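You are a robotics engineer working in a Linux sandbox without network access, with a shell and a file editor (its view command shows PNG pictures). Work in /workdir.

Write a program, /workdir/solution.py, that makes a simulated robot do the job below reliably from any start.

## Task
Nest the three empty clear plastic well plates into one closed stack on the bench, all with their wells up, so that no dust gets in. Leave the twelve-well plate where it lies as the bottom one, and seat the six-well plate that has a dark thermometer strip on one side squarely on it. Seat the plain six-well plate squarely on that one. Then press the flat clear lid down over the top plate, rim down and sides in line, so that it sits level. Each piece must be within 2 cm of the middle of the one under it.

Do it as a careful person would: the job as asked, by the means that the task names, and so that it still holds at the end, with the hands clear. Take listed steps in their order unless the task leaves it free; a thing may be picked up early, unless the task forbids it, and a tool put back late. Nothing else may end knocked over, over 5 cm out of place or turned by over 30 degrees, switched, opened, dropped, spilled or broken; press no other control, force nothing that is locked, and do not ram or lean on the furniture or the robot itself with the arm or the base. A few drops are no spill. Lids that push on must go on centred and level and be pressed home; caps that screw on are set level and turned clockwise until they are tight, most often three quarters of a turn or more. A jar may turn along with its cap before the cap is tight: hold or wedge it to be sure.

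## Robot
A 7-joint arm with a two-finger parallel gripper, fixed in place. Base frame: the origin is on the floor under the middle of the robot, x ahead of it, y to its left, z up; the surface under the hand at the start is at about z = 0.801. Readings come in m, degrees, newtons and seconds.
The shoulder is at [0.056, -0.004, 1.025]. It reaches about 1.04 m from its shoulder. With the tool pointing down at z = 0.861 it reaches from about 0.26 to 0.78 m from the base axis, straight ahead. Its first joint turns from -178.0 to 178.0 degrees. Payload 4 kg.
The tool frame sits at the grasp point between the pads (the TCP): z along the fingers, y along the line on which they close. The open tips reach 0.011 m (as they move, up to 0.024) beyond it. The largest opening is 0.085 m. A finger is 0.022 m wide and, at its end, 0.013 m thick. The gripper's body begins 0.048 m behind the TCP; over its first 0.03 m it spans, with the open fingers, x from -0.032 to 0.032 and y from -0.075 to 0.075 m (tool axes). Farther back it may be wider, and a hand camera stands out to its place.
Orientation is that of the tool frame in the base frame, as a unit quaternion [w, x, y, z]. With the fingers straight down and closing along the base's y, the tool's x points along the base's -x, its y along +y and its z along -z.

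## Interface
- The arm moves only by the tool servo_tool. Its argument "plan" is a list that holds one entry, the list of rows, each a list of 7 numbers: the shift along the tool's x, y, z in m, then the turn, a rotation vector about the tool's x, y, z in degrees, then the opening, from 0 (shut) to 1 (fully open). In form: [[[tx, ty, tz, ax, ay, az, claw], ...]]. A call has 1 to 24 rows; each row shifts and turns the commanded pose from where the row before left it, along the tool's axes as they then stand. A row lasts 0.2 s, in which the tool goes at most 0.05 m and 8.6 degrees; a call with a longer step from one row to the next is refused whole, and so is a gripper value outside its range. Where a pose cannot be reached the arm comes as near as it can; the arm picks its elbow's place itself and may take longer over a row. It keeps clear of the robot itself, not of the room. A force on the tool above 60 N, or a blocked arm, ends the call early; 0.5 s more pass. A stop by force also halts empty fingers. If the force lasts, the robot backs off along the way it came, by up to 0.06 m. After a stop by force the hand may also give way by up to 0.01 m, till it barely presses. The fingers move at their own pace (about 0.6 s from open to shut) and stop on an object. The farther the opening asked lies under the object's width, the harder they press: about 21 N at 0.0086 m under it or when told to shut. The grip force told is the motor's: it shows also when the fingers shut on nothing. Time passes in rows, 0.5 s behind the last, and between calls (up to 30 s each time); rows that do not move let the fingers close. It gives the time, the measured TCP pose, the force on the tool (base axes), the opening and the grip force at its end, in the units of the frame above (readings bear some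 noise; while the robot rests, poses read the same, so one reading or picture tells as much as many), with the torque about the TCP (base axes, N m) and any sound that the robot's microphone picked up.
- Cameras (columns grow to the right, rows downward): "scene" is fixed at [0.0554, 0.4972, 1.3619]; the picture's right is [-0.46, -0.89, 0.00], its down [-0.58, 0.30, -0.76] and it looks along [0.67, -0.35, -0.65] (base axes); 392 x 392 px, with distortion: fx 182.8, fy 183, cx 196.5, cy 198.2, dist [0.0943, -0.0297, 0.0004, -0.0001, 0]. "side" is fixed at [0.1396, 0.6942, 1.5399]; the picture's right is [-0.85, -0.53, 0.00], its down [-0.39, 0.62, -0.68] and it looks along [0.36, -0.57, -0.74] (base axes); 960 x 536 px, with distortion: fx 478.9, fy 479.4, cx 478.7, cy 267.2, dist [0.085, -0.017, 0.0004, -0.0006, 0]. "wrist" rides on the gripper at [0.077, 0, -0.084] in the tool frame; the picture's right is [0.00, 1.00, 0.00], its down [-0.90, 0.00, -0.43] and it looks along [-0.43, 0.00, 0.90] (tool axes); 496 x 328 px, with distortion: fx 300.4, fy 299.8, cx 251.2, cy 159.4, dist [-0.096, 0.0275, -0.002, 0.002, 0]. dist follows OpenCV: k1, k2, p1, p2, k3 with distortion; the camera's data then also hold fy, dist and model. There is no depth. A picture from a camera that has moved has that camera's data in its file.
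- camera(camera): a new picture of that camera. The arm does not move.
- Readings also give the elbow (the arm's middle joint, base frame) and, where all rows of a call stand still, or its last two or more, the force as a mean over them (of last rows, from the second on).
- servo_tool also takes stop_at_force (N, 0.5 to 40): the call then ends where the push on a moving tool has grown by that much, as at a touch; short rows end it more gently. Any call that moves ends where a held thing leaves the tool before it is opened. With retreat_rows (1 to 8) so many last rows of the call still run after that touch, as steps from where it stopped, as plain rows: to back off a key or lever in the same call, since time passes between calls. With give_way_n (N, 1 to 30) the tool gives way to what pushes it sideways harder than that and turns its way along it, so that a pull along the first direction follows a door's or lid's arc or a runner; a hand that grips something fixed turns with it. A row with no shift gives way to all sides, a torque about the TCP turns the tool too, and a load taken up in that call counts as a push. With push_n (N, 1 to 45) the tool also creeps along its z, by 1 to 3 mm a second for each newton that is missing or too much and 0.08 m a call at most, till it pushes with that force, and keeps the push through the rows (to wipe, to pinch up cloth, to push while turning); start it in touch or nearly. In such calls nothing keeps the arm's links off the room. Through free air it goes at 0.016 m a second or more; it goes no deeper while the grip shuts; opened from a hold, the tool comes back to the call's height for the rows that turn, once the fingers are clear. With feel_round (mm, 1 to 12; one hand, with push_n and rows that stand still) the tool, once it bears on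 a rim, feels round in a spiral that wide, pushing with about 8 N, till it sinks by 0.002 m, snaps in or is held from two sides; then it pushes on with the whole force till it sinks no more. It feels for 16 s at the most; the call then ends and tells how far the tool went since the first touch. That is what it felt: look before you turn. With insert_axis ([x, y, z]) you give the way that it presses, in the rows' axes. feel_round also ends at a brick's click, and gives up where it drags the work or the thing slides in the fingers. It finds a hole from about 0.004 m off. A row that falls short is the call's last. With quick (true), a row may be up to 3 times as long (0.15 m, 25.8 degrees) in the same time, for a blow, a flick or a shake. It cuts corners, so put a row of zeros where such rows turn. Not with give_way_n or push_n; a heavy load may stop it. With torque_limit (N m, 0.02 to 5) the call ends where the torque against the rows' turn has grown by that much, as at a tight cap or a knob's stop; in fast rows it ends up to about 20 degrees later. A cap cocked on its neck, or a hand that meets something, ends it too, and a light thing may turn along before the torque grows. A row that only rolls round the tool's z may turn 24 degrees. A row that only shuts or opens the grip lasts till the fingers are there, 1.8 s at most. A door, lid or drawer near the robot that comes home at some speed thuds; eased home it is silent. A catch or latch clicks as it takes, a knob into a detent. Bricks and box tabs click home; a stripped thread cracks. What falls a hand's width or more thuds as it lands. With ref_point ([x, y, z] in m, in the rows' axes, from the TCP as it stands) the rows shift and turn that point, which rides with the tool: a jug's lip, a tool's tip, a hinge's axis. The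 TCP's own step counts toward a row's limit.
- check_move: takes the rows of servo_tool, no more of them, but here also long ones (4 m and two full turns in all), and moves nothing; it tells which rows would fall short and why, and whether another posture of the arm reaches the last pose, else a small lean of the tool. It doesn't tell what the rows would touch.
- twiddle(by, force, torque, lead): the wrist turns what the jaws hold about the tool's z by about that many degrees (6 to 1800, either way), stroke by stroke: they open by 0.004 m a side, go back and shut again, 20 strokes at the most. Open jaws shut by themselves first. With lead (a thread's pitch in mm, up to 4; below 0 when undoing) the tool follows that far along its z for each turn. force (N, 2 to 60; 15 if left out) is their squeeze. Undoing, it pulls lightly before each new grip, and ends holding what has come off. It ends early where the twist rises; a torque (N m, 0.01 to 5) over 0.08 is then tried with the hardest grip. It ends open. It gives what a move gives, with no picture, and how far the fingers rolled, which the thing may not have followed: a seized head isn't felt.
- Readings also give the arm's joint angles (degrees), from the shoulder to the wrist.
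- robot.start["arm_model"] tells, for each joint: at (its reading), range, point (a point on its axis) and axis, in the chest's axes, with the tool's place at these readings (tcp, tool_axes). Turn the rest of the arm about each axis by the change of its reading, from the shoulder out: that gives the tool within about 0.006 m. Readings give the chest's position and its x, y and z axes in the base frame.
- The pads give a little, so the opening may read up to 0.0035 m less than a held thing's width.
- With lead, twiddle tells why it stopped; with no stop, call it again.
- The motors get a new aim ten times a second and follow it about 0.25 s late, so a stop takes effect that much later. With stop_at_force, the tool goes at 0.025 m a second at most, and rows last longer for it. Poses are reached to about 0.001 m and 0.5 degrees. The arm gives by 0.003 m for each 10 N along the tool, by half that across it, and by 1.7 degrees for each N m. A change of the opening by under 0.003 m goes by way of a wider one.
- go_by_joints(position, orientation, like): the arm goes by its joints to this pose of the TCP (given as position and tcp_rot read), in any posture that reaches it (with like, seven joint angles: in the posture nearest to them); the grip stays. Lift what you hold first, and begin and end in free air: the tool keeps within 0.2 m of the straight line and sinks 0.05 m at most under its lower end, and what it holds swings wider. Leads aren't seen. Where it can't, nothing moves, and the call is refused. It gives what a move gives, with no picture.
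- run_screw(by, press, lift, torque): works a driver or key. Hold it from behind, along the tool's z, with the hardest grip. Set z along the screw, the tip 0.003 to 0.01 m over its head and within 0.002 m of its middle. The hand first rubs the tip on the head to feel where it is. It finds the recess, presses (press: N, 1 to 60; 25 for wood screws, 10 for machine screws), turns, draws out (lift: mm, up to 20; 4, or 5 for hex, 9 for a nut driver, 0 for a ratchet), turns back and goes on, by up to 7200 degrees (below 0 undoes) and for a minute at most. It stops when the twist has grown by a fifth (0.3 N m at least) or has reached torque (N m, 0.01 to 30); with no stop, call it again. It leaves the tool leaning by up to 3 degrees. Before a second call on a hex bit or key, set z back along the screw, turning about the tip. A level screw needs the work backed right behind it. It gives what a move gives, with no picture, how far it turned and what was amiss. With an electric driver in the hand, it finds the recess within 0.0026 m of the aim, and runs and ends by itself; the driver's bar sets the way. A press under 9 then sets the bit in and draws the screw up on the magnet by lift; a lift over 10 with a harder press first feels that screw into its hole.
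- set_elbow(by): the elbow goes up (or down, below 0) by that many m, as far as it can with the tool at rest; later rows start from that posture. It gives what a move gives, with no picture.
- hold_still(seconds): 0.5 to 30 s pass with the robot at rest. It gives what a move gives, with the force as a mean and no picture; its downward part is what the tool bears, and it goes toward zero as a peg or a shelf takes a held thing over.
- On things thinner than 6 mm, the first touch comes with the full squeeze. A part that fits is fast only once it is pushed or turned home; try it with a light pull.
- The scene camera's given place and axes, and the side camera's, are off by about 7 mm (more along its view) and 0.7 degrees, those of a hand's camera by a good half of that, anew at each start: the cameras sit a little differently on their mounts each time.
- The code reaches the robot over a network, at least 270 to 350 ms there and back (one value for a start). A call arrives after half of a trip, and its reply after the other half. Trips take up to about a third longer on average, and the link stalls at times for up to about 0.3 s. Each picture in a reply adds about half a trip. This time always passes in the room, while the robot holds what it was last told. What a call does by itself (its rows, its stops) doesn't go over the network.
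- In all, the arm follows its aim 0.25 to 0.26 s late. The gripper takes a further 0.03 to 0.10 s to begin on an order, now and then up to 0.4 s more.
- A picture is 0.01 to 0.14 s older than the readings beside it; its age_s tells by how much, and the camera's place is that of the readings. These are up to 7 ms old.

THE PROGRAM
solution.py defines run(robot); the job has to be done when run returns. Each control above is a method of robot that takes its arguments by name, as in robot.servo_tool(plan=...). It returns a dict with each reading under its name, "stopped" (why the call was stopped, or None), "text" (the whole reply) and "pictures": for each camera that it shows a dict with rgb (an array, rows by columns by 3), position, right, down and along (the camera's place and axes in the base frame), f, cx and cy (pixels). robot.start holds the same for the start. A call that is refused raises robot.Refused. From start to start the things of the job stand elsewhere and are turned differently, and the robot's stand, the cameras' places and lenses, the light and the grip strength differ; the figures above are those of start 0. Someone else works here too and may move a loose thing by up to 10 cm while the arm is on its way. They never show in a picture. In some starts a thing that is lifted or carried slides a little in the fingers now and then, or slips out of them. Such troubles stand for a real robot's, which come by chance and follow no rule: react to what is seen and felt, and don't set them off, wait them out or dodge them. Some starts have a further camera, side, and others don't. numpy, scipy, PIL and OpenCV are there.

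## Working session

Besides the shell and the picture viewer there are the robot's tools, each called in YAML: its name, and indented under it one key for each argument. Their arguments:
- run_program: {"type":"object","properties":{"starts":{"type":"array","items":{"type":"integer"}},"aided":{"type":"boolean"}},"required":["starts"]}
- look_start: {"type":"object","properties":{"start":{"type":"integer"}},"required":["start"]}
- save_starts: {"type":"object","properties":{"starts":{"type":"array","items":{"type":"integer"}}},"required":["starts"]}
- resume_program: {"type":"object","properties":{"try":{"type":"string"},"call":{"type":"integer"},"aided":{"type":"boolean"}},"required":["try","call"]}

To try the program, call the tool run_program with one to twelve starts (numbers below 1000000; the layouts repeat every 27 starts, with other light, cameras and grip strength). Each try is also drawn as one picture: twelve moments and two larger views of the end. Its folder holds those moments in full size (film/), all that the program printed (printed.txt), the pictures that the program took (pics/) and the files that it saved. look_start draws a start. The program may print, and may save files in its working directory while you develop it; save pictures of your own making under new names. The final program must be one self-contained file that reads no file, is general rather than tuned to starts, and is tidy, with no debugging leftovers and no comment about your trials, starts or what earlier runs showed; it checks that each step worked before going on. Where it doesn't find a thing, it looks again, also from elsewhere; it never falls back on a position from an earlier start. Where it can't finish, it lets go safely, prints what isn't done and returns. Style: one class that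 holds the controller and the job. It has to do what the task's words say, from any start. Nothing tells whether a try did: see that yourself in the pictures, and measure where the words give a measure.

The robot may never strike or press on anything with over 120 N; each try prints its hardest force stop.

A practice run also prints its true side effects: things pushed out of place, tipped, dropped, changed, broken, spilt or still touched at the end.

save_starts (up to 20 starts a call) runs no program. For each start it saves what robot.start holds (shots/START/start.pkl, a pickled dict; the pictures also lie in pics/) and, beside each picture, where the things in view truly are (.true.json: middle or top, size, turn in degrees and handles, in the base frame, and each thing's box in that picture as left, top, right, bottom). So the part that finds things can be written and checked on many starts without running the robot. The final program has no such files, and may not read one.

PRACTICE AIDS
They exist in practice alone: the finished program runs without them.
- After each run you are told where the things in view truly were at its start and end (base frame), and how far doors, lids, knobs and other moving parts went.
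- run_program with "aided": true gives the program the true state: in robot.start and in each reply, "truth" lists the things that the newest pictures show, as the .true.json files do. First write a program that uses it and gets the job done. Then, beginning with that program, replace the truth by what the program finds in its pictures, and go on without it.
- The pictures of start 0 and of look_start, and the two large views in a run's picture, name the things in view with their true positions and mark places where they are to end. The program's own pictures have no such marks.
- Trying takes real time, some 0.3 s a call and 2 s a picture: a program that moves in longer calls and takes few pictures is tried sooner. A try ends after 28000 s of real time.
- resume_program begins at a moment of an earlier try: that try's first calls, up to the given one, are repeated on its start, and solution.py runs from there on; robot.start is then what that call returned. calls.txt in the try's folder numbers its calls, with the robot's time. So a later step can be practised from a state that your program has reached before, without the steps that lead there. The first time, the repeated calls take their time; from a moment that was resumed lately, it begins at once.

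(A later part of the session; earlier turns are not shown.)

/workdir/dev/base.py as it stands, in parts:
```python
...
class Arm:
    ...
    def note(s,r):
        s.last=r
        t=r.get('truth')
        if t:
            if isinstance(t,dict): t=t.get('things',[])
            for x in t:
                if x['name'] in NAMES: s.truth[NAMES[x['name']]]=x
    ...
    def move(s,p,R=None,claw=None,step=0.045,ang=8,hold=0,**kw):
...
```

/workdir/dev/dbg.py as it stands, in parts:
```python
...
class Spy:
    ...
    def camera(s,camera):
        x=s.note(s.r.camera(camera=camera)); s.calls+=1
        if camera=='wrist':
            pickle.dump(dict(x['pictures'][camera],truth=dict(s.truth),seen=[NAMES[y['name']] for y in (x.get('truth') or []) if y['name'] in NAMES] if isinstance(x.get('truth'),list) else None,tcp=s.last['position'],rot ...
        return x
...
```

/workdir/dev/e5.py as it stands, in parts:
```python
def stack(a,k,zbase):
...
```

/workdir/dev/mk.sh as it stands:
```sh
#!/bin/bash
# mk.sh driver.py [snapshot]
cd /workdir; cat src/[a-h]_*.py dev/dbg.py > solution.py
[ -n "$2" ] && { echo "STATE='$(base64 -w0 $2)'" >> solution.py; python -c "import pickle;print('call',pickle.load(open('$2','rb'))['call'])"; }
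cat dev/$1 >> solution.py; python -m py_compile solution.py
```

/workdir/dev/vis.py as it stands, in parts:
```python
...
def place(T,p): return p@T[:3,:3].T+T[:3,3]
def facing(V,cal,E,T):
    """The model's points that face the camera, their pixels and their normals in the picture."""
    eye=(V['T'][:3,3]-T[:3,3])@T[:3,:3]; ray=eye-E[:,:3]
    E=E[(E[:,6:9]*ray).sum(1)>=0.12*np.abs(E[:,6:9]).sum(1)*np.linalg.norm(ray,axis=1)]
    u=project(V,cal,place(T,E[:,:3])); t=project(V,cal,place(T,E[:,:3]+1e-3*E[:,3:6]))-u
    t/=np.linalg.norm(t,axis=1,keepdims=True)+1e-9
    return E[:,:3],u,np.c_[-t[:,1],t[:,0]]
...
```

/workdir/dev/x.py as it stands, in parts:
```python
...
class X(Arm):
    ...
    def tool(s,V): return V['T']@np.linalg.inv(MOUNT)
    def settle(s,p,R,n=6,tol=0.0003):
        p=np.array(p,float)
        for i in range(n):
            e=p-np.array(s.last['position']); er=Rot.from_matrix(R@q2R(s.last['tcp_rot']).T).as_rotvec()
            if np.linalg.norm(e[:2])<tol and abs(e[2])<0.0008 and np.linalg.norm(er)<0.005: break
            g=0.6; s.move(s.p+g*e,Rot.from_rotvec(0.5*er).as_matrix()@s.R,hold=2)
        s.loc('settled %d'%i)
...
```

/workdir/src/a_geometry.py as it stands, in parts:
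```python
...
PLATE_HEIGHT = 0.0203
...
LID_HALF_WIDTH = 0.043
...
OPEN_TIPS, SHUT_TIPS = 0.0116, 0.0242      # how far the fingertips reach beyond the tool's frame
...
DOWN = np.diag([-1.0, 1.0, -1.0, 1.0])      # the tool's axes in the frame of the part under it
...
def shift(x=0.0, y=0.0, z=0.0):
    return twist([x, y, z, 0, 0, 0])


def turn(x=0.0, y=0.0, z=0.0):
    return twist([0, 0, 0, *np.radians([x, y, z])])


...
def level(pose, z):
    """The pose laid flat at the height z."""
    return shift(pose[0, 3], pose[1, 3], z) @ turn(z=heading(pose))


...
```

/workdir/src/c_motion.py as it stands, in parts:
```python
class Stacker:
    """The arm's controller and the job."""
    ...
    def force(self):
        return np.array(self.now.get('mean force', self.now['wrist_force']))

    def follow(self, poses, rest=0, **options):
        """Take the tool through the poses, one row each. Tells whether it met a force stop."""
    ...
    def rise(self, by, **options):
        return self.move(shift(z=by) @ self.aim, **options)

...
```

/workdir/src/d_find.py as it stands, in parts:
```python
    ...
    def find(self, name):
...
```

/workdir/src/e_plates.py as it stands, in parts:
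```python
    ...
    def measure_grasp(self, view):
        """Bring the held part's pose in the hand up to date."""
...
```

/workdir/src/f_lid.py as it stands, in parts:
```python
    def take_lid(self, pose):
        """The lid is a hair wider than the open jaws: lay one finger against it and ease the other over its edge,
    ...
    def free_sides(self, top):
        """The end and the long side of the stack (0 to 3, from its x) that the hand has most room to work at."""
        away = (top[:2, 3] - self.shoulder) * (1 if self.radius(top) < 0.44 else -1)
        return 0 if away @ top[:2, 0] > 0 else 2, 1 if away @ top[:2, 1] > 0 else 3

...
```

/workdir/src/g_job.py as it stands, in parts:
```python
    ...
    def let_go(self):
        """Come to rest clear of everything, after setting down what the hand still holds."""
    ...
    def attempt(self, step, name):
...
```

run_program:
  starts: [10,11,13,15,16,17]
  aided: true

```text
start 10: the program ran to its end; ended at 300 s after 154 calls; force stops 0; side effects: none; picture: runs/036_start10/film.png
truly, at the start (base frame, m): six-well plate with thermometer strip middle [0.402, 0.524, 0.81], turned 143.0 degrees; twelve-well plate middle [0.345, 0.226, 0.81], turned 129.0 degrees; six-well plate middle [0.669, 0.189, 0.81], turned -113.0 degrees; well plate lid middle [0.707, -0.14, 0.805], turned -171.0 degrees; labeller power switch middle [0.657, 0.302, 0.839], turned to 60.0 degrees (shut 0.0, open 60.0); reset button middle [0.631, 0.328, 0.834], slid to -0.0 (shut 0.0, open 0.004); feed button middle [0.604, 0.355, 0.834], slid to -0.0 (shut 0.0, open 0.004); apply button middle [0.578, 0.381, 0.834], slid to -0.0 (shut 0.0, open 0.004)
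truly, at the end (base frame, m): six-well plate with thermometer strip middle [0.343, 0.227, 0.828], turned 129.0 degrees; twelve-well plate middle [0.343, 0.227, 0.81], turned 129.0 degrees; six-well plate middle [0.342, 0.227, 0.846], turned -51.0 degrees; well plate lid middle [0.342, 0.227, 0.854], turned -51.0 degrees; apply button middle [0.578, 0.381, 0.834], slid to -0.0 (shut 0.0, open 0.004); feed button middle [0.604, 0.355, 0.834], slid to -0.0 (shut 0.0, open 0.004); reset button middle [0.631, 0.328, 0.834], slid to -0.0 (shut 0.0, open 0.004); labeller power switch middle [0.657, 0.302, 0.839], turned to 60.0 degrees (shut 0.0, open 60.0); printer cover middle [0.679, 0.556, 1.012], turned to -0.0 degrees (shut 0.0, open 165.0); print head lever middle [0.535, 0.666, 0.994], turned to -0.0 degrees (shut 0.0, open 85.0); ribbon supply knob middle [0.676, 0.632, 1.054], turned to 0.0 degrees (shut 0.0, open 360.0)
truly, parts that move: labeller power switch turns from 0 (shut) to 60 (open) degrees: 60 at the start, 60 to 60 on the way, 60 at the end; reset button slides from 0 (shut) to 4 (open) mm: -0 at the start, -0 to -0 on the way, -0 at the end; feed button slides from 0 (shut) to 4 (open) mm: -0 at the start, -0 to -0 on the way, -0 at the end; apply button slides from 0 (shut) to 4 (open) mm: -0 at the start, -0 to -0 on the way, -0 at the end; printer cover turns from 0 (shut) to 165 (open) degrees: -0 at the start, -0 to -0 on the way, -0 at the end; print head lever turns from 0 (shut) to 85 (open) degrees: -0 at the start, -0 to -0 on the way, -0 at the end; read button slides from 0 (shut) to 4 (open) mm: -0 at the start, -0 to -0 on the way, -0 at the end; liner rewind knob turns from 0 (shut) to 360 (open) degrees: 0 at the start, 0 to 0 on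 the way, 0 at the end
   inspect twelve 0.78 [343.  223.  800.  129.2] t0
   cal [ 1.75  2.86 -7.93] [0.21 0.32 0.22] [0.71 0.69 0.75 0.79]
   inspect strip 0.83 [668.1 188.9 800.   66.7] t0
   strip [0. 0.] [0.39 0.  ]
   strip [0.03 0.  ] [2.39 0.  ]
   strip [0.03 0.07] [2.39 0.55]
   strip [0.02 0.06] [3.27 1.08]
   strip [0.02 0.06] [3.27 1.08]
   inspect strip 0.71 [401.5 523.6 800.  143.4] t0
   strip [0.39 0.  ] [1.36 0.13]
   strip [0.4 0. ] [3.36 0.13]
   pinch 31.80
   grasp 0.75 [ -0.67  -0.29 -31.84  -0.18   0.32  -0.05]
   inspect twelve 0.55 [344.2 225.9 800.  129.2] t0
   grasp 0.74 [ -0.72  -0.22 -31.8   -0.01   0.39  -0.03]
  130 press    [-5.3 -3.6  0.2  0.   0.3 -0. ] F [0.  0.8 4.4] M [ 0.07  0.15 -0.  ] w 12.0 
   misfit 0.56 0.68 [0.08 0.06 0.21 0.37 0.49 0.03]
== stacked strip 139.2
   inspect plain 0.83 [668.  188.9 800.   66.7] t0
   pinch 31.70
   grasp 0.79 [ -0.75  -0.39 -31.57  -0.43   0.55  -0.05]
   inspect strip 0.53 [344.7 226.  818.  129.2] t0
   grasp 0.72 [ -0.79  -0.26 -31.51  -0.17   0.71  -0.03]
  171 press    [ 6.   5.   0.4  0.1  0.3 -0.1] F [0.5 0.8 4.2] M [-0.02  0.23 -0.03] w 11.9 
   misfit 0.41 0.63 [-0.25  0.04  0.64  0.25  0.5  -0.04]
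== stacked plain 180.1
   inspect lid 0.80 [ 706.4 -140.2  800.     8.9] t0
   tips 2.7 2.8 F 10.3 w 86.2
   inspect plain 0.56 [343.8 225.7 836.  129.1] t0
   grasp 0.60 [  0.37  -1.55 -12.03  -0.66   0.57   0.07]
  240 on       [-0.2  0.3  3.6  0.2 -0.2  0.1] F [0.3 0.3 2.4] M [ 0.05  0.05 -0.03] w 86.2 
  246 rolled   [ 0.2 -0.7  1.6 -0.1 -0.1 -0.1] F [-0.3 -1.  -0.9] M [ 0.01 -0.03 -0.02] w 84.8 
      TRUE lid [356 230 861] -52.0 t7 [0.847, 0.874] plain [344 225 846] -51.0 t0 [0.836, 0.857]
   inspect plain 0.58 [343.4 225.4 836.  128.8] t0
   inspect plain 0.59 [341.3 226.7 836.  128.7] t0
   proud 2.2 
   proud 1.9 
      TRUE lid [342 227 854] -51.0 t0 [0.849, 0.859] plain [342 227 846] -51.0 t0 [0.836, 0.857]
== stacked lid 295.6
The stack is closed.
      TRUE twelve [343 227 810] 129.0 t0 [0.8, 0.82] strip [343 227 828] 129.0 t0 [0.818, 0.838] plain [342 227 846] -51.0 t0 [0.836, 0.857] lid [342 227 854] -51.0 t0 [0.849, 0.859]

start 11: the program ran to its end; ended at 286 s after 160 calls; force stops 0; side effects: none; picture: runs/036_start11/film.png
truly, at the start (base frame, m): six-well plate with thermometer strip middle [0.495, 0.357, 0.811], turned -42.0 degrees; twelve-well plate middle [0.415, 0.183, 0.81], turned -151.0 degrees; six-well plate middle [0.617, 0.096, 0.81], turned 142.0 degrees; well plate lid middle [0.462, 0.002, 0.805], turned -118.0 degrees; feed button middle [0.569, 0.249, 0.834], slid to -0.0 (shut 0.0, open 0.004); reset button middle [0.595, 0.222, 0.834], slid to -0.0 (shut 0.0, open 0.004); apply button middle [0.542, 0.275, 0.834], slid to -0.0 (shut 0.0, open 0.004); labeller power switch middle [0.621, 0.196, 0.839], turned to 60.0 degrees (shut 0.0, open 60.0); printer cover middle [0.644, 0.45, 1.012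], turned to -0.0 degrees (shut 0.0, open 165.0)
truly, at the end (base frame, m): six-well plate with thermometer strip middle [0.415, 0.186, 0.828], turned -151.0 degrees; twelve-well plate middle [0.415, 0.186, 0.81], turned -151.0 degrees; six-well plate middle [0.415, 0.186, 0.846], turned 29.0 degrees; well plate lid middle [0.414, 0.186, 0.854], turned -151.0 degrees; apply button middle [0.542, 0.275, 0.834], slid to -0.0 (shut 0.0, open 0.004); feed button middle [0.569, 0.249, 0.834], slid to -0.0 (shut 0.0, open 0.004); reset button middle [0.595, 0.222, 0.834], slid to -0.0 (shut 0.0, open 0.004); labeller power switch middle [0.621, 0.196, 0.839], turned to 60.0 degrees (shut 0.0, open 60.0); printer cover middle [0.644, 0.45, 1.012], turned to -0.0 degrees (shut 0.0, open 165.0); print head lever middle [0.5, 0.56, 0.994], turned to -0.0 degrees (shut 0.0, open 85.0); liner rewind knob middle [0.674, 0.493, 0.916], turned to 0.0 degrees (shut 0.0, open 360.0); ribbon supply knob middle [0.64, 0.526, 1.054], turned to 0.0 degrees (shut 0.0, open 360.0); label reel middle [0.73, 0.458, 1.012], turned -45.0 degrees; ribbon take-up knob middle [0.573, 0.59, 1.053], turned to 0.0 degrees (shut 0.0, open 360.0); print head middle [0.561, 0.608, 0.961], slid to -0.0 (shut 0.0, open 0.01)
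truly, parts that move: feed button slides from 0 (shut) to 4 (open) mm: -0 at the start, -0 to -0 on the way, -0 at the end; reset button slides from 0 (shut) to 4 (open) mm: -0 at the start, -0 to -0 on the way, -0 at the end; apply button slides from 0 (shut) to 4 (open) mm: -0 at the start, -0 to -0 on the way, -0 at the end; labeller power switch turns from 0 (shut) to 60 (open) degrees: 60 at the start, 60 to 60 on the way, 60 at the end; printer cover turns from 0 (shut) to 165 (open) degrees: -0 at the start, -0 to -0 on the way, -0 at the end; print head lever turns from 0 (shut) to 85 (open) degrees: -0 at the start, -0 to -0 on the way, -0 at the end; ribbon take-up knob turns from 0 (shut) to 360 (open) degrees: 0 at the start, 0 to 0 on the way, 0 at the end; print head slides from 0 (shut) to 10 (open) mm: -0 at the start, -0 to -0 on the way, -0 at the end
138.1] t0
   strip [0. 0.] [0.   0.47]
   strip [0. 0.] [0.   0.96]
   strip [0.   0.02] [0.   2.96]
   strip [0.   0.01] [0.   3.79]
   strip [0.4  0.01] [1.22 5.6 ]
   pinch 31.90
   grasp 0.80 [ -0.12  -0.09 -30.78   0.41  -0.74   0.46]
Trying again: the move was stopped: stopped in row 7: the held thing left the tool; the commanded pose is now the measured one.
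   at 68.4 [427.1 301.1 909.1 -41.9] 0.0001
      TRUE strip [491 361 811] -40.0 t1 [0.8, 0.822] plain [617  96 810] 142.0 t0 [0.8, 0.82] lid [462   2 805] -118.0 t0 [0.8, 0.81]
   inspect strip 0.66 [492.  361.4 800.  140. ] t0
   inspect strip 0.59 [492.  360.9 800.  139.8] t0
   strip [0.4  0.01] [1.44 6.91]
   strip [0.4  0.01] [1.44 7.4 ]
   strip [0.4  0.01] [1.44 9.4 ]
   strip [0.4  0.01] [ 1.44 10.24]
   strip [0.4  0.01] [ 2.61 12.01]
   pinch 30.30
   grasp 0.80 [  0.2    0.05 -29.41   0.44  -0.59   0.04]
   inspect twelve 0.57 [415.7 183.1 800.   28.9] t0
   grasp 0.65 [  0.28   0.06 -29.43   0.36  -0.58   0.02]
  135 press    [-5.7 -4.2  0.3  0.1 -0.2 -0. ] F [0.7 0.1 4.1] M [ 0.   -0.04  0.05] w 12.2 
   misfit 0.60 0.75 [0.12 0.03 0.14 0.12 0.18 0.05]
== stacked strip 144.3
   inspect plain 0.69 [617.7  95.5 800.  141.9] t0
   pinch 32.20
   grasp 0.83 [  1.46  -0.03 -32.04   0.42   0.07   0.19]
   inspect strip 0.56 [416.3 183.3 818.   28.9] t0
   grasp 0.67 [  1.51   0.05 -31.9    0.39  -0.04   0.16]
  179 press    [5.5 4.8 0.8 0.4 0.1 0. ] F [1.  0.  4.6] M [ 0.05 -0.09 -0.04] w 12.4 
   misfit 0.45 0.67 [ 0.04 -0.03  0.    0.14  0.11  0.07]
== stacked plain 187.9
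   inspect lid 0.81 [463.2   1.6 800.   61.9] t0
   tips 2.6 2.3 F 17.1 w 86.1
   inspect plain 0.62 [417.5 184.1 836.   28.8] t0
   grasp 0.55 [  0.69  -0.12 -15.23   1.34  -0.64   0.29]
  225 on       [ 0.3 -0.3  0.7  0.1 -0.1 -0.2] F [-0.4  0.2  1.8] M [ 0.07 -0.15 -0.  ] w 86.1 
  231 rolled   [ 0.8  0.5 -1.4 -0.4  0.2  0.4] F [ 0.2  0.  -0.3] M [-0.01 -0.03  0.03] w 84.7 
      TRUE lid [431 175 860] -150.0 t7 [0.847, 0.874] plain [417 185 846] 29.0 t0 [0.836, 0.857]
   inspect plain 0.57 [417.5 184.4 836.   28.6] t0
   inspect plain 0.59 [415.1 185.7 836.   28.8] t0
   proud 2.1 
   proud 1.8 
      TRUE lid [414 186 854] -151.0 t0 [0.849, 0.859] plain [415 186 846] 29.0 t0 [0.836, 0.857]
== stacked lid 280.6
The stack is closed.
      TRUE twelve [415 186 810] -151.0 t0 [0.8, 0.82] strip [415 186 828] -151.0 t0 [0.818, 0.838] plain [415 186 846] 29.0 t0 [0.836, 0.857] lid [414 186 854] -151.0 t0 [0.849, 0.859]

start 13: the program ran to its end; ended at 282 s after 143 calls; force stops 0; side effects: none; picture: runs/036_start13/film.png
truly, at the start (base frame, m): six-well plate with thermometer strip middle [0.364, 0.513, 0.81], turned -167.0 degrees; twelve-well plate middle [0.274, 0.246, 0.81], turned -122.0 degrees; six-well plate middle [0.677, 0.192, 0.811], turned -113.0 degrees; well plate lid middle [0.706, -0.092, 0.805], turned -92.0 degrees; apply button middle [0.542, 0.346, 0.834], slid to -0.0 (shut 0.0, open 0.004); feed button middle [0.569, 0.319, 0.834], slid to -0.0 (shut 0.0, open 0.004); reset button middle [0.595, 0.293, 0.834], slid to -0.0 (shut 0.0, open 0.004); labeller power switch middle [0.622, 0.267, 0.839], turned to 60.0 degrees (shut 0.0, open 60.0); printer cover middle [0.644, 0.52, 1.012], turned to -0.0 degrees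 (shut 0.0, open 165.0); print head lever middle [0.5, 0.631, 0.994], turned to -0.0 degrees (shut 0.0, open 85.0); ribbon supply knob middle [0.641, 0.597, 1.054], turned to 0.0 degrees (shut 0.0, open 360.0)
truly, at the end (base frame, m): six-well plate with thermometer strip middle [0.27, 0.245, 0.828], turned 58.0 degrees; twelve-well plate middle [0.27, 0.245, 0.81], turned -122.0 degrees; six-well plate middle [0.27, 0.245, 0.846], turned 58.0 degrees; well plate lid middle [0.269, 0.245, 0.854], turned -122.0 degrees; apply button middle [0.542, 0.346, 0.834], slid to -0.0 (shut 0.0, open 0.004); feed button middle [0.569, 0.319, 0.834], slid to -0.0 (shut 0.0, open 0.004); reset button middle [0.595, 0.293, 0.834], slid to -0.0 (shut 0.0, open 0.004); labeller power switch middle [0.622, 0.267, 0.839], turned to 60.0 degrees (shut 0.0, open 60.0); print head lever middle [0.5, 0.631, 0.994], turned to -0.0 degrees (shut 0.0, open 85.0); printer cover middle [0.644, 0.52, 1.012], turned to -0.0 degrees (shut 0.0, open 165.0); ribbon supply knob middle [0.641, 0.597, 1.054], turned to 0.0 degrees (shut 0.0, open 360.0); ribbon take-up knob middle [0.573, 0.661, 1.053], turned to 0.0 degrees (shut 0.0, open 360.0); print head middle [0.561, 0.678, 0.961], slid to -0.0 (shut 0.0, open 0.01); liner rewind knob middle [0.675, 0.563, 0.916], turned to 0.0 degrees (shut 0.0, open 360.0); label reel middle [0.73, 0.529, 1.012], turned -45.0 degrees
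truly, parts that move: apply button slides from 0 (shut) to 4 (open) mm: -0 at the start, -0 to -0 on the way, -0 at the end; feed button slides from 0 (shut) to 4 (open) mm: -0 at the start, -0 to -0 on the way, -0 at the end; reset button slides from 0 (shut) to 4 (open) mm: -0 at the start, -0 to -0 on the way, -0 at the end; labeller power switch turns from 0 (shut) to 60 (open) degrees: 60 at the start, 60 to 60 on the way, 60 at the end; printer cover turns from 0 (shut) to 165 (open) degrees: -0 at the start, -0 to -0 on the way, -0 at the end; print head lever turns from 0 (shut) to 85 (open) degrees: -0 at the start, -0 to -0 on the way, -0 at the end; ribbon supply knob turns from 0 (shut) to 360 (open) degrees: 0 at the start, 0 to 0 on the way, 0 at the end; print head slides from 0 (shut) to 10 (open) mm: -0 at the start, -0 to -0 on the way, -0 at the end
   inspect twelve 0.75 [277.4 247.7 800.   57.3] t0
   cal [-1.4   1.68  3.12] [-0.2  -0.24 -0.17] [0.74 0.75 0.75 0.78]
   inspect strip 0.90 [363.5 512.4 800.   12.7] t0
   strip [0.   0.07] [0.41 0.23]
   strip [0.   0.07] [1.5  0.23]
   strip [0.   0.39] [1.5  2.23]
   pinch 30.80
   grasp 0.86 [ -0.29  -0.05 -30.85   0.15   0.01  -0.11]
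   inspect twelve 0.55 [273.9 245.7 800.   57.4] t0
   grasp 0.69 [ -0.16  -0.03 -30.83   0.14  -0.04  -0.1 ]
   70 press    [-4.2 -4.   0.4 -0.1 -0.  -0. ] F [-0.  -0.1  4. ] M [ 0.05 -0.13 -0.01] w 12.1 
   misfit 0.56 0.70 [-0.05  0.05  0.14 -0.07  0.01  0.04]
== stacked strip 78.8
   inspect plain 0.63 [676.1 191.1 800.   66.7] t0
   pinch 32.80
   grasp 0.84 [ -0.44   0.01 -31.63   0.21  -1.08  -0.1 ]
   inspect strip 0.53 [272.9 247.  818.   57.3] t0
   grasp 0.66 [ -0.28  -0.02 -31.59   0.23  -1.05  -0.12]
  153 press    [ 4.3  4.9  0.5  0.3 -0.   0.3] F [1.2 0.4 4.7] M [-0.16 -0.07 -0.01] w 12.0 
   misfit 0.45 0.70 [-0.01  0.02  0.33 -0.09  0.02  0.06]
== stacked plain 162.5
   inspect lid 0.77 [705.2 -88.4 800.   88.2] t0
   tips 2.7 2.6 F 13.1 w 86.0
   inspect plain 0.62 [271.8 244.7 836.   57.6] t0
   grasp 0.61 [  3.11  -0.21 -15.74  -0.04   0.04  -0.06]
  222 on       [-0.3  0.4  0.1 -0.1  0.1  0.1] F [-0.3  0.2 -0. ] M [ 0.01 -0.   -0.01] w 86.0 
  227 rolled   [-0.1  1.4  0.5  0.3 -0.3 -0. ] F [-0.3  1.  -0.5] M [ 0.   -0.01 -0.03] w 85.4 
      TRUE lid [288 242 860] -120.0 t7 [0.847, 0.874] plain [272 246 846] 58.0 t0 [0.836, 0.857]
   inspect plain 0.62 [271.3 245.4 836.   57.7] t0
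   inspect plain 0.62 [269.2 244.1 836.   57.5] t0
   proud 2.0 
   proud 1.7 
      TRUE lid [269 245 854] -122.0 t0 [0.849, 0.859] plain [270 245 846] 58.0 t0 [0.836, 0.857]
== stacked lid 276.6
The stack is closed.
      TRUE twelve [270 245 810] -122.0 t0 [0.8, 0.82] strip [270 245 828] 58.0 t0 [0.818, 0.838] plain [270 245 846] 58.0 t0 [0.836, 0.857] lid [269 245 854] -122.0 t0 [0.849, 0.859]

start 15: the program ran to its end; ended at 311 s after 166 calls; force stops 0; side effects: none; picture: runs/036_start15/film.png
truly, at the start (base frame, m): six-well plate with thermometer strip middle [0.33, 0.531, 0.81], turned 51.0 degrees; twelve-well plate middle [0.361, 0.199, 0.81], turned 32.0 degrees; six-well plate middle [0.614, 0.216, 0.81], turned -1.0 degrees; well plate lid middle [0.614, -0.116, 0.805], turned -97.0 degrees; apply button middle [0.507, 0.381, 0.834], slid to -0.0 (shut 0.0, open 0.004); feed button middle [0.533, 0.355, 0.834], slid to -0.0 (shut 0.0, open 0.004); reset button middle [0.56, 0.328, 0.834], slid to -0.0 (shut 0.0, open 0.004); labeller power switch middle [0.586, 0.302, 0.839], turned to 60.0 degrees (shut 0.0, open 60.0); printer cover middle [0.608, 0.556, 1.012], turned to -0.0 degrees (shut 0.0, open 165.0); ribbon supply knob middle [0.605, 0.632, 1.054], turned to 0.0 degrees (shut 0.0, open 360.0); ribbon take-up knob middle [0.538, 0.697, 1.053], turned to 0.0 degrees (shut 0.0, open 360.0); liner rewind knob middle [0.639, 0.599, 0.916], turned to 0.0 degrees (shut 0.0, open 360.0)
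truly, at the end (base frame, m): six-well plate with thermometer strip middle [0.359, 0.197, 0.828], turned -148.0 degrees; twelve-well plate middle [0.359, 0.197, 0.81], turned 32.0 degrees; six-well plate middle [0.359, 0.197, 0.846], turned -148.0 degrees; well plate lid middle [0.359, 0.196, 0.854], turned 32.0 degrees; feed button middle [0.533, 0.355, 0.834], slid to -0.0 (shut 0.0, open 0.004); reset button middle [0.56, 0.328, 0.834], slid to -0.0 (shut 0.0, open 0.004); apply button middle [0.507, 0.381, 0.834], slid to -0.0 (shut 0.0, open 0.004); labeller power switch middle [0.586, 0.302, 0.839], turned to 60.0 degrees (shut 0.0, open 60.0); printer cover middle [0.608, 0.556, 1.012], turned to -0.0 degrees (shut 0.0, open 165.0); liner rewind knob middle [0.639, 0.599, 0.916], turned to 0.0 degrees (shut 0.0, open 360.0); label reel middle [0.694, 0.565, 1.012], turned -45.0 degrees; ribbon supply knob middle [0.605, 0.632, 1.054], turned to 0.0 degrees (shut 0.0, open 360.0)
truly, parts that move: apply button slides from 0 (shut) to 4 (open) mm: -0 at the start, -0 to -0 on the way, -0 at the end; feed button slides from 0 (shut) to 4 (open) mm: -0 at the start, -0 to -0 on the way, -0 at the end; reset button slides from 0 (shut) to 4 (open) mm: -0 at the start, -0 to -0 on the way, -0 at the end; labeller power switch turns from 0 (shut) to 60 (open) degrees: 60 at the start, 60 to 60 on the way, 60 at the end; printer cover turns from 0 (shut) to 165 (open) degrees: -0 at the start, -0 to -0 on the way, -0 at the end; ribbon supply knob turns from 0 (shut) to 360 (open) degrees: 0 at the start, 0 to 0 on the way, 0 at the end; ribbon take-up knob turns from 0 (shut) to 360 (open) degrees: 0 at the start, 0 to 0 on the way, 0 at the end; liner rewind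 knob turns from 0 (shut) to 360 (open) degrees: 0 at the start, 0 to 0 on the way, 0 at the end
] [0. 0.]
   strip [0.07 0.  ] [1. 0.]
   strip [0.07 0.  ] [1. 2.]
   strip [0.07 0.  ] [1. 2.]
   strip [0.07 0.  ] [1.   3.84]
   inspect strip 0.86 [329.4 530.9 800.   50.5] t0
   strip [0.1 0. ] [0.37 0.01]
   strip [0.37 0.  ] [1.37 0.01]
   strip [0.37 0.  ] [1.37 0.01]
   strip [0.38 0.  ] [2.19 0.01]
   pinch 31.30
   grasp 0.85 [ -0.63  -0.33 -31.33   0.01   0.42  -0.05]
   inspect twelve 0.60 [360.4 198.5 800.   31.9] t0
   grasp 0.69 [ -0.48  -0.27 -31.37   0.15   0.4   -0.05]
  102 press    [-4.6 -4.9  0.5 -0.1  0.2 -0.1] F [1.1 0.1 3.9] M [0.03 0.16 0.  ] w 12.2 
   misfit 0.56 0.70 [-0.22  0.09  0.72  0.02  0.27  0.03]
== stacked strip 110.9
   inspect plain 0.78 [613.8 215.7 800.   -0.7] t0
   pinch 30.80
   grasp 0.80 [ -0.31  -0.35 -30.56  -0.04   0.25  -0.02]
   inspect strip 0.55 [360.3 199.1 818.   31.7] t0
   grasp 0.64 [ -0.17  -0.28 -30.47   0.06   0.18  -0.03]
  151 press    [3.9 4.9 0.4 0.1 0.  0.1] F [1.4 0.3 4.3] M [ 0.02  0.11 -0.02] w 12.4 
   misfit 0.44 0.76 [-0.26 -0.01  0.68 -0.21  0.19  0.07]
== stacked plain 159.6
   inspect lid 0.90 [ 613.2 -116.   800.    83. ] t0
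   tips 2.8 2.5 F 13.9 w 85.9
   inspect plain 0.66 [359.4 197.5 836.   31.6] t0
   grasp 0.62 [ -1.18  -0.6  -15.13  -0.38   0.11  -0.53]
  240 on       [-1.1  0.1  0.9  0.1  0.1  0. ] F [ 0.4 -0.   2.2] M [ 0.11  0.04 -0.04] w 86.0 
  246 rolled   [-1.3  0.7  2.7  0.7  0.   0.2] F [0.5 2.1 8.2] M [ 0.34  0.03 -0.06] w 85.6 
Trying again: the jaws did not come free of the lid.
   at 246.1 [ 357.2  209.   855.3 -147.5] 0.0856
      TRUE strip [360 198 828] -148.0 t0 [0.818, 0.838] plain [361 198 846] -148.0 t0 [0.836, 0.857] lid [359 208 861] 31.0 t0 [0.857, 0.866]
   inspect plain 0.63 [359.6 197.2 836.   31.7] t0
Trying again: the lid slipped out of the fingers.
   at 249.9 [ 360.   196.4  917.9 -148.7] 0.0851
      TRUE strip [361 198 828] -148.0 t0 [0.818, 0.838] plain [361 198 846] -148.0 t0 [0.836, 0.857] lid [363 202 861] 33.0 t7 [0.848, 0.874]
   inspect plain 0.58 [359.8 197.1 836.   31.7] t0
   proud 9.4 
   inspect plain 0.61 [359.5 197.2 836.   31.7] t0
   inspect plain 0.67 [358.1 196.1 836.   31.7] t0
   proud 2.1 
   proud 1.8 
      TRUE lid [359 196 854] 32.0 t0 [0.849, 0.859] plain [359 197 846] -148.0 t0 [0.836, 0.857]
== stacked lid 305.8
The stack is closed.
      TRUE twelve [359 197 810] 32.0 t0 [0.8, 0.82] strip [359 197 828] -148.0 t0 [0.818, 0.838] plain [359 197 846] -148.0 t0 [0.836, 0.857] lid [359 196 854] 32.0 t0 [0.849, 0.859]

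start 16: the program ran to its end; ended at 323 s after 168 calls; force stops 0; side effects: none; picture: runs/036_start16/film.png
truly, at the start (base frame, m): six-well plate with thermometer strip middle [0.447, 0.438, 0.81], turned -29.0 degrees; twelve-well plate middle [0.38, 0.079, 0.81], turned 83.0 degrees; six-well plate middle [0.636, 0.106, 0.81], turned 27.0 degrees; well plate lid middle [0.658, -0.087, 0.805], turned 4.0 degrees
truly, at the end (base frame, m): six-well plate with thermometer strip middle [0.366, 0.078, 0.828], turned -97.0 degrees; twelve-well plate middle [0.367, 0.078, 0.81], turned 83.0 degrees; six-well plate middle [0.366, 0.078, 0.846], turned 83.0 degrees; well plate lid middle [0.366, 0.077, 0.854], turned 83.0 degrees; labeller power switch middle [0.586, 0.231, 0.839], turned to 60.0 degrees (shut 0.0, open 60.0); reset button middle [0.56, 0.258, 0.834], slid to -0.0 (shut 0.0, open 0.004); feed button middle [0.533, 0.284, 0.834], slid to -0.0 (shut 0.0, open 0.004); apply button middle [0.507, 0.311, 0.834], slid to -0.0 (shut 0.0, open 0.004); printer cover middle [0.608, 0.485, 1.012], turned to -0.0 degrees (shut 0.0, open 165.0); label reel middle [0.694, 0.494, 1.012], turned -45.0 degrees; liner rewind knob middle [0.639, 0.528, 0.916], turned to 0.0 degrees (shut 0.0, open 360.0)
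truly, parts that move: apply button slides from 0 (shut) to 4 (open) mm: -0 at the start, -0 to -0 on the way, -0 at the end; feed button slides from 0 (shut) to 4 (open) mm: -0 at the start, -0 to -0 on the way, -0 at the end; reset button slides from 0 (shut) to 4 (open) mm: -0 at the start, -0 to -0 on the way, -0 at the end; print head lever turns from 0 (shut) to 85 (open) degrees: -0 at the start, -0 to -0 on the way, -0 at the end; labeller power switch turns from 0 (shut) to 60 (open) degrees: 60 at the start, 60 to 60 on the way, 60 at the end; printer cover turns from 0 (shut) to 165 (open) degrees: -0 at the start, -0 to -0 on the way, -0 at the end; ribbon take-up knob turns from 0 (shut) to 360 (open) degrees: 0 at the start, 0 to 0 on the way, 0 at the end; ribbon supply knob turns from 0 (shut) to 360 (open) degrees: 0 at the start, 0 to 0 on the way, 0 at the end
[447.  439.  800.  151.1] t0
   strip [0.1 0. ] [0.28 0.  ]
   strip [0.1 0. ] [0.28 0.18]
   strip [0.1  0.01] [0.28 2.18]
   strip [0.1  0.01] [0.28 3.03]
   strip [0.39 0.01] [1.52 3.98]
   pinch 31.20
   grasp 0.76 [  0.14   0.4  -31.38   0.14   0.19  -0.03]
   inspect twelve 0.54 [381.   79.8 800.   82.4] t0
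   grasp 0.68 [  0.27   0.37 -31.35   0.07   0.11  -0.08]
  134 press    [-4.6 -5.5  0.  -0.   0.   0.1] F [-0.1 -1.4  4.1] M [-0.01 -0.19 -0.06] w 12.3 
   misfit 0.45 0.63 [0.01 0.05 0.09 0.3  0.06 0.02]
== stacked strip 143.5
   inspect plain 0.81 [636.8 107.  800.   27. ] t0
   pinch 31.30
   grasp 0.76 [  0.4    0.4  -31.43   0.08  -0.07  -0.11]
   inspect strip 0.55 [380.9  79.8 818.   82.3] t0
   grasp 0.60 [  0.48   0.45 -31.45   0.06  -0.11  -0.09]
  184 press    [ 4.1  3.8  0.3  0.1 -0.   0. ] F [-0.2  0.6  4.3] M [ 0.12  0.07 -0.01] w 11.8 
   misfit 0.42 0.68 [ 0.02 -0.11  0.17  0.24 -0.05 -0.12]
== stacked plain 192.9
   inspect lid 0.77 [658.8 -85.7 800.    4.2] t0
   tips 2.7 2.6 F 10.7 w 86.0
   inspect plain 0.60 [381.   80.2 836.   82.3] t0
   grasp 0.51 [  0.19   0.47 -16.26   0.23   0.11  -0.3 ]
  242 on       [-0.3 -0.2 -0.3 -0.   0.  -0.1] F [-0.3  0.1  2.5] M [0.03 0.01 0.05] w 86.0 
  248 rolled   [ 1.5 -0.3 26.  -3.4 -0.   0.1] F [ 0.3 18.1 51.8] M [-1.1   0.32 -0.08] w 86.9 
Trying again: the jaws did not come free of the lid.
   at 248.0 [403.4  82.  875.6  82.5] 0.0869
      TRUE strip [380  80 828] -98.0 t0 [0.818, 0.839] plain [380  80 847] 82.0 t1 [0.836, 0.857] lid [400  82 866] 84.0 t22 [0.841, 0.89]
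SHORT [ 0.   -0.    0.02 -2.79  0.5   0.06] [24.0, 35.3, 24.2, 99.6, -17.7, 73.3, -89.4]
   inspect plain 0.56 [370.2  79.6 836.   82.2] t0
   grasp 0.53 [ -0.2    0.61 -15.73   1.15   3.05  -0.28]
  262 on       [-0.1 -0.4 -0.   0.2  0.1  0.1] F [-0.  -0.2  2.8] M [-0.    0.03  0.  ] w 86.2 
  268 rolled   [ 0.9  0.5 -0.9 -0.2 -0.2 -0.4] F [-0.6  0.1 -0.1] M [ 0.    0.04 -0.02] w 85.2 
      TRUE lid [384  83 860] 83.0 t7 [0.847, 0.874] plain [369  79 846] 83.0 t0 [0.836, 0.857]
   inspect plain 0.62 [368.9  79.8 836.   82.8] t0
   inspect plain 0.48 [366.3  78.5 836.   82.3] t0
   proud 2.1 
   proud 1.8 
      TRUE lid [366  77 854] 83.0 t0 [0.849, 0.859] plain [366  78 846] 83.0 t0 [0.836, 0.857]
== stacked lid 318.6
The stack is closed.
      TRUE twelve [367  78 810] 83.0 t0 [0.8, 0.82] strip [366  78 828] -97.0 t0 [0.818, 0.838] plain [366  78 846] 83.0 t0 [0.836, 0.857] lid [366  77 854] 83.0 t0 [0.849, 0.859]

start 17: the program ran to its end; ended at 323 s after 183 calls; force stops 0; side effects: none; picture: runs/036_start17/film.png
truly, at the start (base frame, m): six-well plate with thermometer strip middle [0.51, 0.388, 0.811], turned 7.0 degrees; twelve-well plate middle [0.435, 0.178, 0.81], turned -60.0 degrees; six-well plate middle [0.713, 0.12, 0.81], turned -16.0 degrees; well plate lid middle [0.619, -0.007, 0.805], turned 173.0 degrees; apply button middle [0.578, 0.311, 0.834], slid to -0.0 (shut 0.0, open 0.004); feed button middle [0.604, 0.284, 0.834], slid to -0.0 (shut 0.0, open 0.004); reset button middle [0.631, 0.258, 0.834], slid to -0.0 (shut 0.0, open 0.004); labeller power switch middle [0.657, 0.231, 0.839], turned to 60.0 degrees (shut 0.0, open 60.0); printer cover middle [0.679, 0.485, 1.012], turned to -0.0 degrees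 (shut 0.0, open 165.0); print head lever middle [0.535, 0.595, 0.994], turned to -0.0 degrees (shut 0.0, open 85.0); ribbon supply knob middle [0.676, 0.562, 1.054], turned to 0.0 degrees (shut 0.0, open 360.0); liner rewind knob middle [0.71, 0.528, 0.916], turned to 0.0 degrees (shut 0.0, open 360.0); label reel middle [0.765, 0.494, 1.012], turned -45.0 degrees; ribbon take-up knob middle [0.608, 0.626, 1.053], turned to 0.0 degrees (shut 0.0, open 360.0); print head middle [0.596, 0.643, 0.961], slid to -0.0 (shut 0.0, open 0.01)
truly, at the end (base frame, m): six-well plate with thermometer strip middle [0.433, 0.18, 0.828], turned -60.0 degrees; twelve-well plate middle [0.433, 0.18, 0.81], turned -60.0 degrees; six-well plate middle [0.433, 0.181, 0.846], turned -60.0 degrees; well plate lid middle [0.432, 0.181, 0.854], turned 120.0 degrees; apply button middle [0.578, 0.311, 0.834], slid to -0.0 (shut 0.0, open 0.004); feed button middle [0.604, 0.284, 0.834], slid to -0.0 (shut 0.0, open 0.004); reset button middle [0.631, 0.258, 0.834], slid to -0.0 (shut 0.0, open 0.004); labeller power switch middle [0.657, 0.231, 0.839], turned to 60.0 degrees (shut 0.0, open 60.0); printer cover middle [0.679, 0.485, 1.012], turned to -0.0 degrees (shut 0.0, open 165.0); print head lever middle [0.535, 0.595, 0.994], turned to -0.0 degrees (shut 0.0, open 85.0); liner rewind knob middle [0.71, 0.528, 0.916], turned to 0.0 degrees (shut 0.0, open 360.0); ribbon supply knob middle [0.676, 0.562, 1.054], turned to 0.0 degrees (shut 0.0, open 360.0); label reel middle [0.765, 0.494, 1.012], turned -45.0 degrees
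truly, parts that move: apply button slides from 0 (shut) to 4 (open) mm: -0 at the start, -0 to -0 on the way, -0 at the end; feed button slides from 0 (shut) to 4 (open) mm: -0 at the start, -0 to -0 on the way, -0 at the end; reset button slides from 0 (shut) to 4 (open) mm: -0 at the start, -0 to -0 on the way, -0 at the end; labeller power switch turns from 0 (shut) to 60 (open) degrees: 60 at the start, 60 to 60 on the way, 60 at the end; printer cover turns from 0 (shut) to 165 (open) degrees: -0 at the start, -0 to -0 on the way, -0 at the end; print head lever turns from 0 (shut) to 85 (open) degrees: -0 at the start, -0 to -0 on the way, -0 at the end; ribbon supply knob turns from 0 (shut) to 360 (open) degrees: 0 at the start, 0 to 0 on the way, 0 at the end; liner rewind knob turns from 0 (shut) to 360 (open) degrees: 0 at the start, 0 to 0 on the way, 0 at the end

   inspect strip 0.66 [713.  120.7 800.  164.4] t0
   strip [0. 0.] [0.   1.02]
   strip [0. 0.] [0.   1.02]
   strip [0. 0.] [0.   3.02]
   strip [0. 0.] [0.   3.02]
   strip [0. 0.] [0.04 5.02]
   inspect strip 0.67 [510.5 388.3 800.    7.4] t0
   strip [0.37 0.  ] [1.32 0.05]
   strip [0.37 0.  ] [1.32 0.05]
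   strip [0.37 0.  ] [1.32 2.05]
   strip [0.37 0.  ] [1.32 2.05]
   strip [0.38 0.  ] [1.56 4.05]
   pinch 30.90
   grasp 0.76 [  0.37   0.19 -30.15  -0.51  -0.2   -0.05]
   inspect twelve 0.59 [435.  177.7 800.  119.7] t0
   grasp 0.67 [  0.45   0.15 -30.13  -0.45  -0.21  -0.07]
  125 press    [-4.5 -4.7  0.1 -0.2  0.2 -0.1] F [-0.1 -0.9  4.5] M [-0.1   0.13 -0.03] w 12.0 
   misfit 0.54 0.73 [ 0.04  0.07  0.17 -0.13  0.27  0.04]
== stacked strip 133.6
   inspect plain 0.65 [712.9 120.8 800.  164.4] t0
   pinch 30.90
   grasp 0.77 [  0.9    0.2  -31.    -0.33   0.46  -0.06]
   inspect strip 0.57 [434.4 178.7 818.  119.6] t0
   grasp 0.69 [  0.96   0.17 -31.01  -0.33   0.44  -0.07]
  174 press    [ 4.4  5.1  0.1 -0.2  0.2  0.1] F [ 0.2 -0.9  4.5] M [-0.11  0.15  0.04] w 12.0 
   misfit 0.45 0.70 [-0.35  0.08  0.55 -0.1   0.25  0.06]
== stacked plain 183.5
   inspect lid 0.73 [619.5  -6.7 800.  173.4] t0
   tips 5.2 5.7 F 29.8 w 86.4
Trying again: the move was stopped: stopped in row 18: the held thing left the tool; the commanded pose is now the measured one.
   at 218.1 [619.6  -3.1 819.7  -7.1] 0.0853
      TRUE strip [434 179 828] -60.0 t0 [0.818, 0.838] plain [434 179 846] -60.0 t0 [0.836, 0.857] lid [622  -2 805] 173.0 t0 [0.8, 0.81]
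   inspect lid 0.71 [621.3  -1.  800.  173.2] t0
   tips 2.1 1.9 F 14.9 w 86.2
   inspect plain 0.64 [434.7 178.6 836.  119.7] t0
   grasp 0.57 [  1.89   0.56 -15.71   0.43   0.76  -0.42]
  263 on       [-0.3 -0.   0.4 -0.  -0.  -0.1] F [0.1 0.1 1.4] M [-0.12  0.08  0.02] w 86.2 
  269 rolled   [-0.2 -0.4  2.  -0.6 -0.1  0.2] F [ 0.7 -2.8  5.9] M [-0.29 -0.02  0.01] w 85.5 
      TRUE lid [447 182 861] 119.0 t7 [0.847, 0.874] plain [434 179 846] -60.0 t0 [0.836, 0.857]
   inspect plain 0.60 [434.4 178.8 836.  119.6] t0
   inspect plain 0.48 [432.5 180.6 836.  119.7] t0
   proud 1.8 
   proud 1.5 
      TRUE lid [432 181 854] 120.0 t0 [0.849, 0.859] plain [433 181 846] -60.0 t0 [0.836, 0.857]
== stacked lid 317.9
The stack is closed.
      TRUE twelve [433 180 810] -60.0 t0 [0.8, 0.82] strip [433 180 828] -60.0 t0 [0.818, 0.838] plain [433 181 846] -60.0 t0 [0.836, 0.857] lid [432 181 854] 120.0 t0 [0.849, 0.859]
```

```bash
cd /workdir; cp -r src src_bak3; cat > dev/g7.py <<'E'
def lay(self,k):
    top = self.find(self.stack[-1])
    with suppress(RuntimeError): self.measure_grasp(self.views[-1])
    end, side = self.free_sides(top)
    lid = top @ shift(0.004 * (1 - end), 0.013 * (2 - side), PLATE_HEIGHT)
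    upright, hinge = lid @ inv(self.grasp), lid @ turn(z=90 * side - 90) @ shift(0, -LID_HALF_WIDTH, 0.007)
    self.move(shift(z=0.008) @ upright, step=0.02, rest=2); self.settle(shift(z=0.006) @ upright, 0.0007)
    self.rise(-0.014, step=0.0015, stop_at_force=2.5); self.rise(-0.001, rest=2)
    start=self.aim; out=[]; tip=(self.tool()[2,3]-OPEN_TIPS-lid[2,3])*1e3
    def at(a): return hinge @ shift(y=-0.002 * a / 25) @ turn(x=-a) @ turn(y=(k=='B')*np.interp(a,[0,1,6,11,16,25],[0,0,8,0,8,0])) @ inv(hinge) @ start
    for a in range(1,25,2):
        self.follow([at(a+1),at(a+2)] if a<24 else [at(25)]); out.append('%3.0f/%.1f'%(self.force()[2],self.now['gripper_width']*1e3-80))
        if self.force()[2]>35: break
    print('ROLL',k,'tip %.1f'%tip,*out)
    if self.force()[2]>35:
        self.move(start,step=.003,swing=2); self.rise(.05,step=.01); return lay(self,k)
    self.held, self.place['lid'] = None, lid
    self.move(self.aim @ shift(z=-0.02), step=0.003); self.move(hinge @ shift(y=0.012) @ inv(hinge) @ self.aim, step=0.004)
    self.rise(0.055); self.move(level(self.aim, self.aim[2, 3]) @ DOWN)
def run(robot):
    self=Stacker(Spy(robot)); self.robot.camera=lambda camera: self.robot.note(self.robot.r.camera(camera=camera))
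    ks=cycle('AB'); Stacker.lay_lid=lambda s: lay(s,next(ks))
    self.attempt(self.calibrate,'twelve')
    for n in ('strip','plain'): self.attempt(self.add_plate,n); self.stack.append(n); self.upset=None
    self.attempt(self.add_lid,'lid')
    for i in range(13):
        top=self.find('plain')
        try: self.take_lid(self.facing(top)@shift(z=.013))
        except RuntimeError as e:
            print('TAKE',e); self.held=None; self.let_go(); continue
        self.upset=None; self.rise(.02); self.attempt(self.add_lid,'lid')
E
dev/mk.sh g7.py
```

```text
(no output)
```

run_program:
  starts: [16]
  aided: true

```text
start 16: the program ran to its end; ended at 1689 s after 964 calls; force stops 0; side effects: none; picture: runs/037_start16/film.png
truly, at the start (base frame, m): six-well plate with thermometer strip middle [0.447, 0.438, 0.81], turned -29.0 degrees; twelve-well plate middle [0.38, 0.079, 0.81], turned 83.0 degrees; six-well plate middle [0.636, 0.106, 0.81], turned 27.0 degrees; well plate lid middle [0.658, -0.087, 0.805], turned 4.0 degrees
truly, at the end (base frame, m): six-well plate with thermometer strip middle [0.384, 0.059, 0.828], turned -93.0 degrees; twelve-well plate middle [0.384, 0.059, 0.81], turned 87.0 degrees; six-well plate middle [0.384, 0.058, 0.846], turned 87.0 degrees; well plate lid middle [0.384, 0.058, 0.854], turned 87.0 degrees; labeller power switch middle [0.586, 0.231, 0.839], turned to 60.0 degrees (shut 0.0, open 60.0); reset button middle [0.56, 0.258, 0.834], slid to -0.0 (shut 0.0, open 0.004); feed button middle [0.533, 0.284, 0.834], slid to -0.0 (shut 0.0, open 0.004); apply button middle [0.507, 0.311, 0.834], slid to -0.0 (shut 0.0, open 0.004)
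truly, parts that move: apply button slides from 0 (shut) to 4 (open) mm: -0 at the start, -0 to -0 on the way, -0 at the end; feed button slides from 0 (shut) to 4 (open) mm: -0 at the start, -0 to -0 on the way, -0 at the end; reset button slides from 0 (shut) to 4 (open) mm: -0 at the start, -0 to -0 on the way, -0 at the end; print head lever turns from 0 (shut) to 85 (open) degrees: -0 at the start, -0 to -0 on the way, -0 at the end; labeller power switch turns from 0 (shut) to 60 (open) degrees: 60 at the start, 60 to 60 on the way, 60 at the end; printer cover turns from 0 (shut) to 165 (open) degrees: -0 at the start, -0 to -0 on the way, -0 at the end; ribbon take-up knob turns from 0 (shut) to 360 (open) degrees: 0 at the start, 0 to 0 on the way, 0 at the end; ribbon supply knob turns from 0 (shut) to 360 (open) degrees: 0 at the start, 0 to 0 on the way, 0 at the end
 [0.836, 0.857]
   inspect plain 0.56 [381.8  64.1 836.   85.8] t0
   tips 2.6 2.3 F 13.5 w 86.0
   inspect plain 0.53 [384.6  63.7 836.   86.2] t0
   grasp 0.64 [  0.56   1.9  -11.54  -0.24  -0.42   0.22]
ROLL A tip 3.5   5/6.0   6/6.0  10/6.0  10/6.0  10/6.0  12/6.3   8/6.3   5/5.9   1/5.1  -1/5.1  -0/5.1   0/5.1
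      TRUE lid [396  67 861] 88.0 t7 [0.847, 0.874] plain [384  63 846] 86.0 t0 [0.836, 0.857]
   inspect plain 0.55 [384.2  63.6 836.   86.3] t0
   inspect plain 0.50 [382.5  61.4 836.   86. ] t0
   proud 1.9 
   proud 1.6 
      TRUE lid [381  61 854] 86.0 t0 [0.849, 0.859] plain [382  62 846] 86.0 t0 [0.836, 0.857]
   inspect plain 0.52 [382.3  62.  836.   86.1] t0
   tips 2.7 2.0 F 15.8 w 86.1
   inspect plain 0.54 [385.8  62.1 836.   86.8] t0
   grasp 0.70 [  0.88   0.5  -14.41  -0.37  -0.75   0.31]
ROLL B tip 2.9   4/6.1   3/6.1   7/6.1  10/6.1  11/6.1  12/6.2  11/6.2   4/6.1   2/5.3   1/5.1  -0/5.1  -0/5.1
      TRUE lid [398  68 860] 88.0 t7 [0.847, 0.874] plain [384  61 846] 87.0 t0 [0.836, 0.857]
   inspect plain 0.51 [383.9  61.4 836.   86.7] t0
   inspect plain 0.48 [383.2  59.8 836.   86.7] t0
   proud 2.0 
   proud 1.7 
      TRUE lid [382  59 854] 87.0 t0 [0.849, 0.859] plain [383  60 846] 87.0 t0 [0.836, 0.857]
   inspect plain 0.50 [383.6  59.7 836.   86.7] t0
   tips 2.3 2.1 F 17.1 w 85.7
   inspect plain 0.54 [387.1  60.7 836.   87.1] t0
   grasp 0.68 [ -0.03   0.59 -14.7   -0.06  -0.23   0.21]
ROLL A tip 3.5   7/5.7   7/5.7   9/5.7  12/5.7  13/6.2  12/6.2  10/6.2   6/5.3   0/5.2  -0/5.2  -0/5.2  -0/5.2
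      TRUE lid [400  66 860] 88.0 t7 [0.847, 0.874] plain [387  60 846] 87.0 t0 [0.836, 0.857]
   inspect plain 0.56 [386.7  60.7 836.   87.1] t0
   inspect plain 0.50 [383.8  59.4 836.   87.1] t0
   proud 2.1 
   proud 1.8 
      TRUE lid [383  59 854] 87.0 t0 [0.849, 0.859] plain [384  59 846] 87.0 t0 [0.836, 0.857]
   inspect plain 0.51 [384.1  59.6 836.   87.1] t0
   tips 2.7 2.5 F 17.0 w 86.0
   inspect plain 0.55 [386.3  60.9 836.   87.3] t0
   grasp 0.62 [ -4.37   0.53 -14.45  -0.59  -0.65   0.11]
ROLL B tip 3.2   5/6.0   7/6.0   9/6.0  10/6.0  11/6.0  12/6.3   8/6.3   5/5.9   2/5.8  -1/5.2   1/5.2   0/5.2
      TRUE lid [399  63 860] 88.0 t7 [0.847, 0.874] plain [384  60 846] 88.0 t0 [0.836, 0.857]
   inspect plain 0.56 [385.   60.  836.   87.4] t0
   inspect plain 0.56 [384.4  58.8 836.   87.3] t0
   proud 2.1 
   proud 1.8 
      TRUE lid [384  58 854] 87.0 t0 [0.849, 0.859] plain [384  58 846] 87.0 t0 [0.836, 0.857]
```

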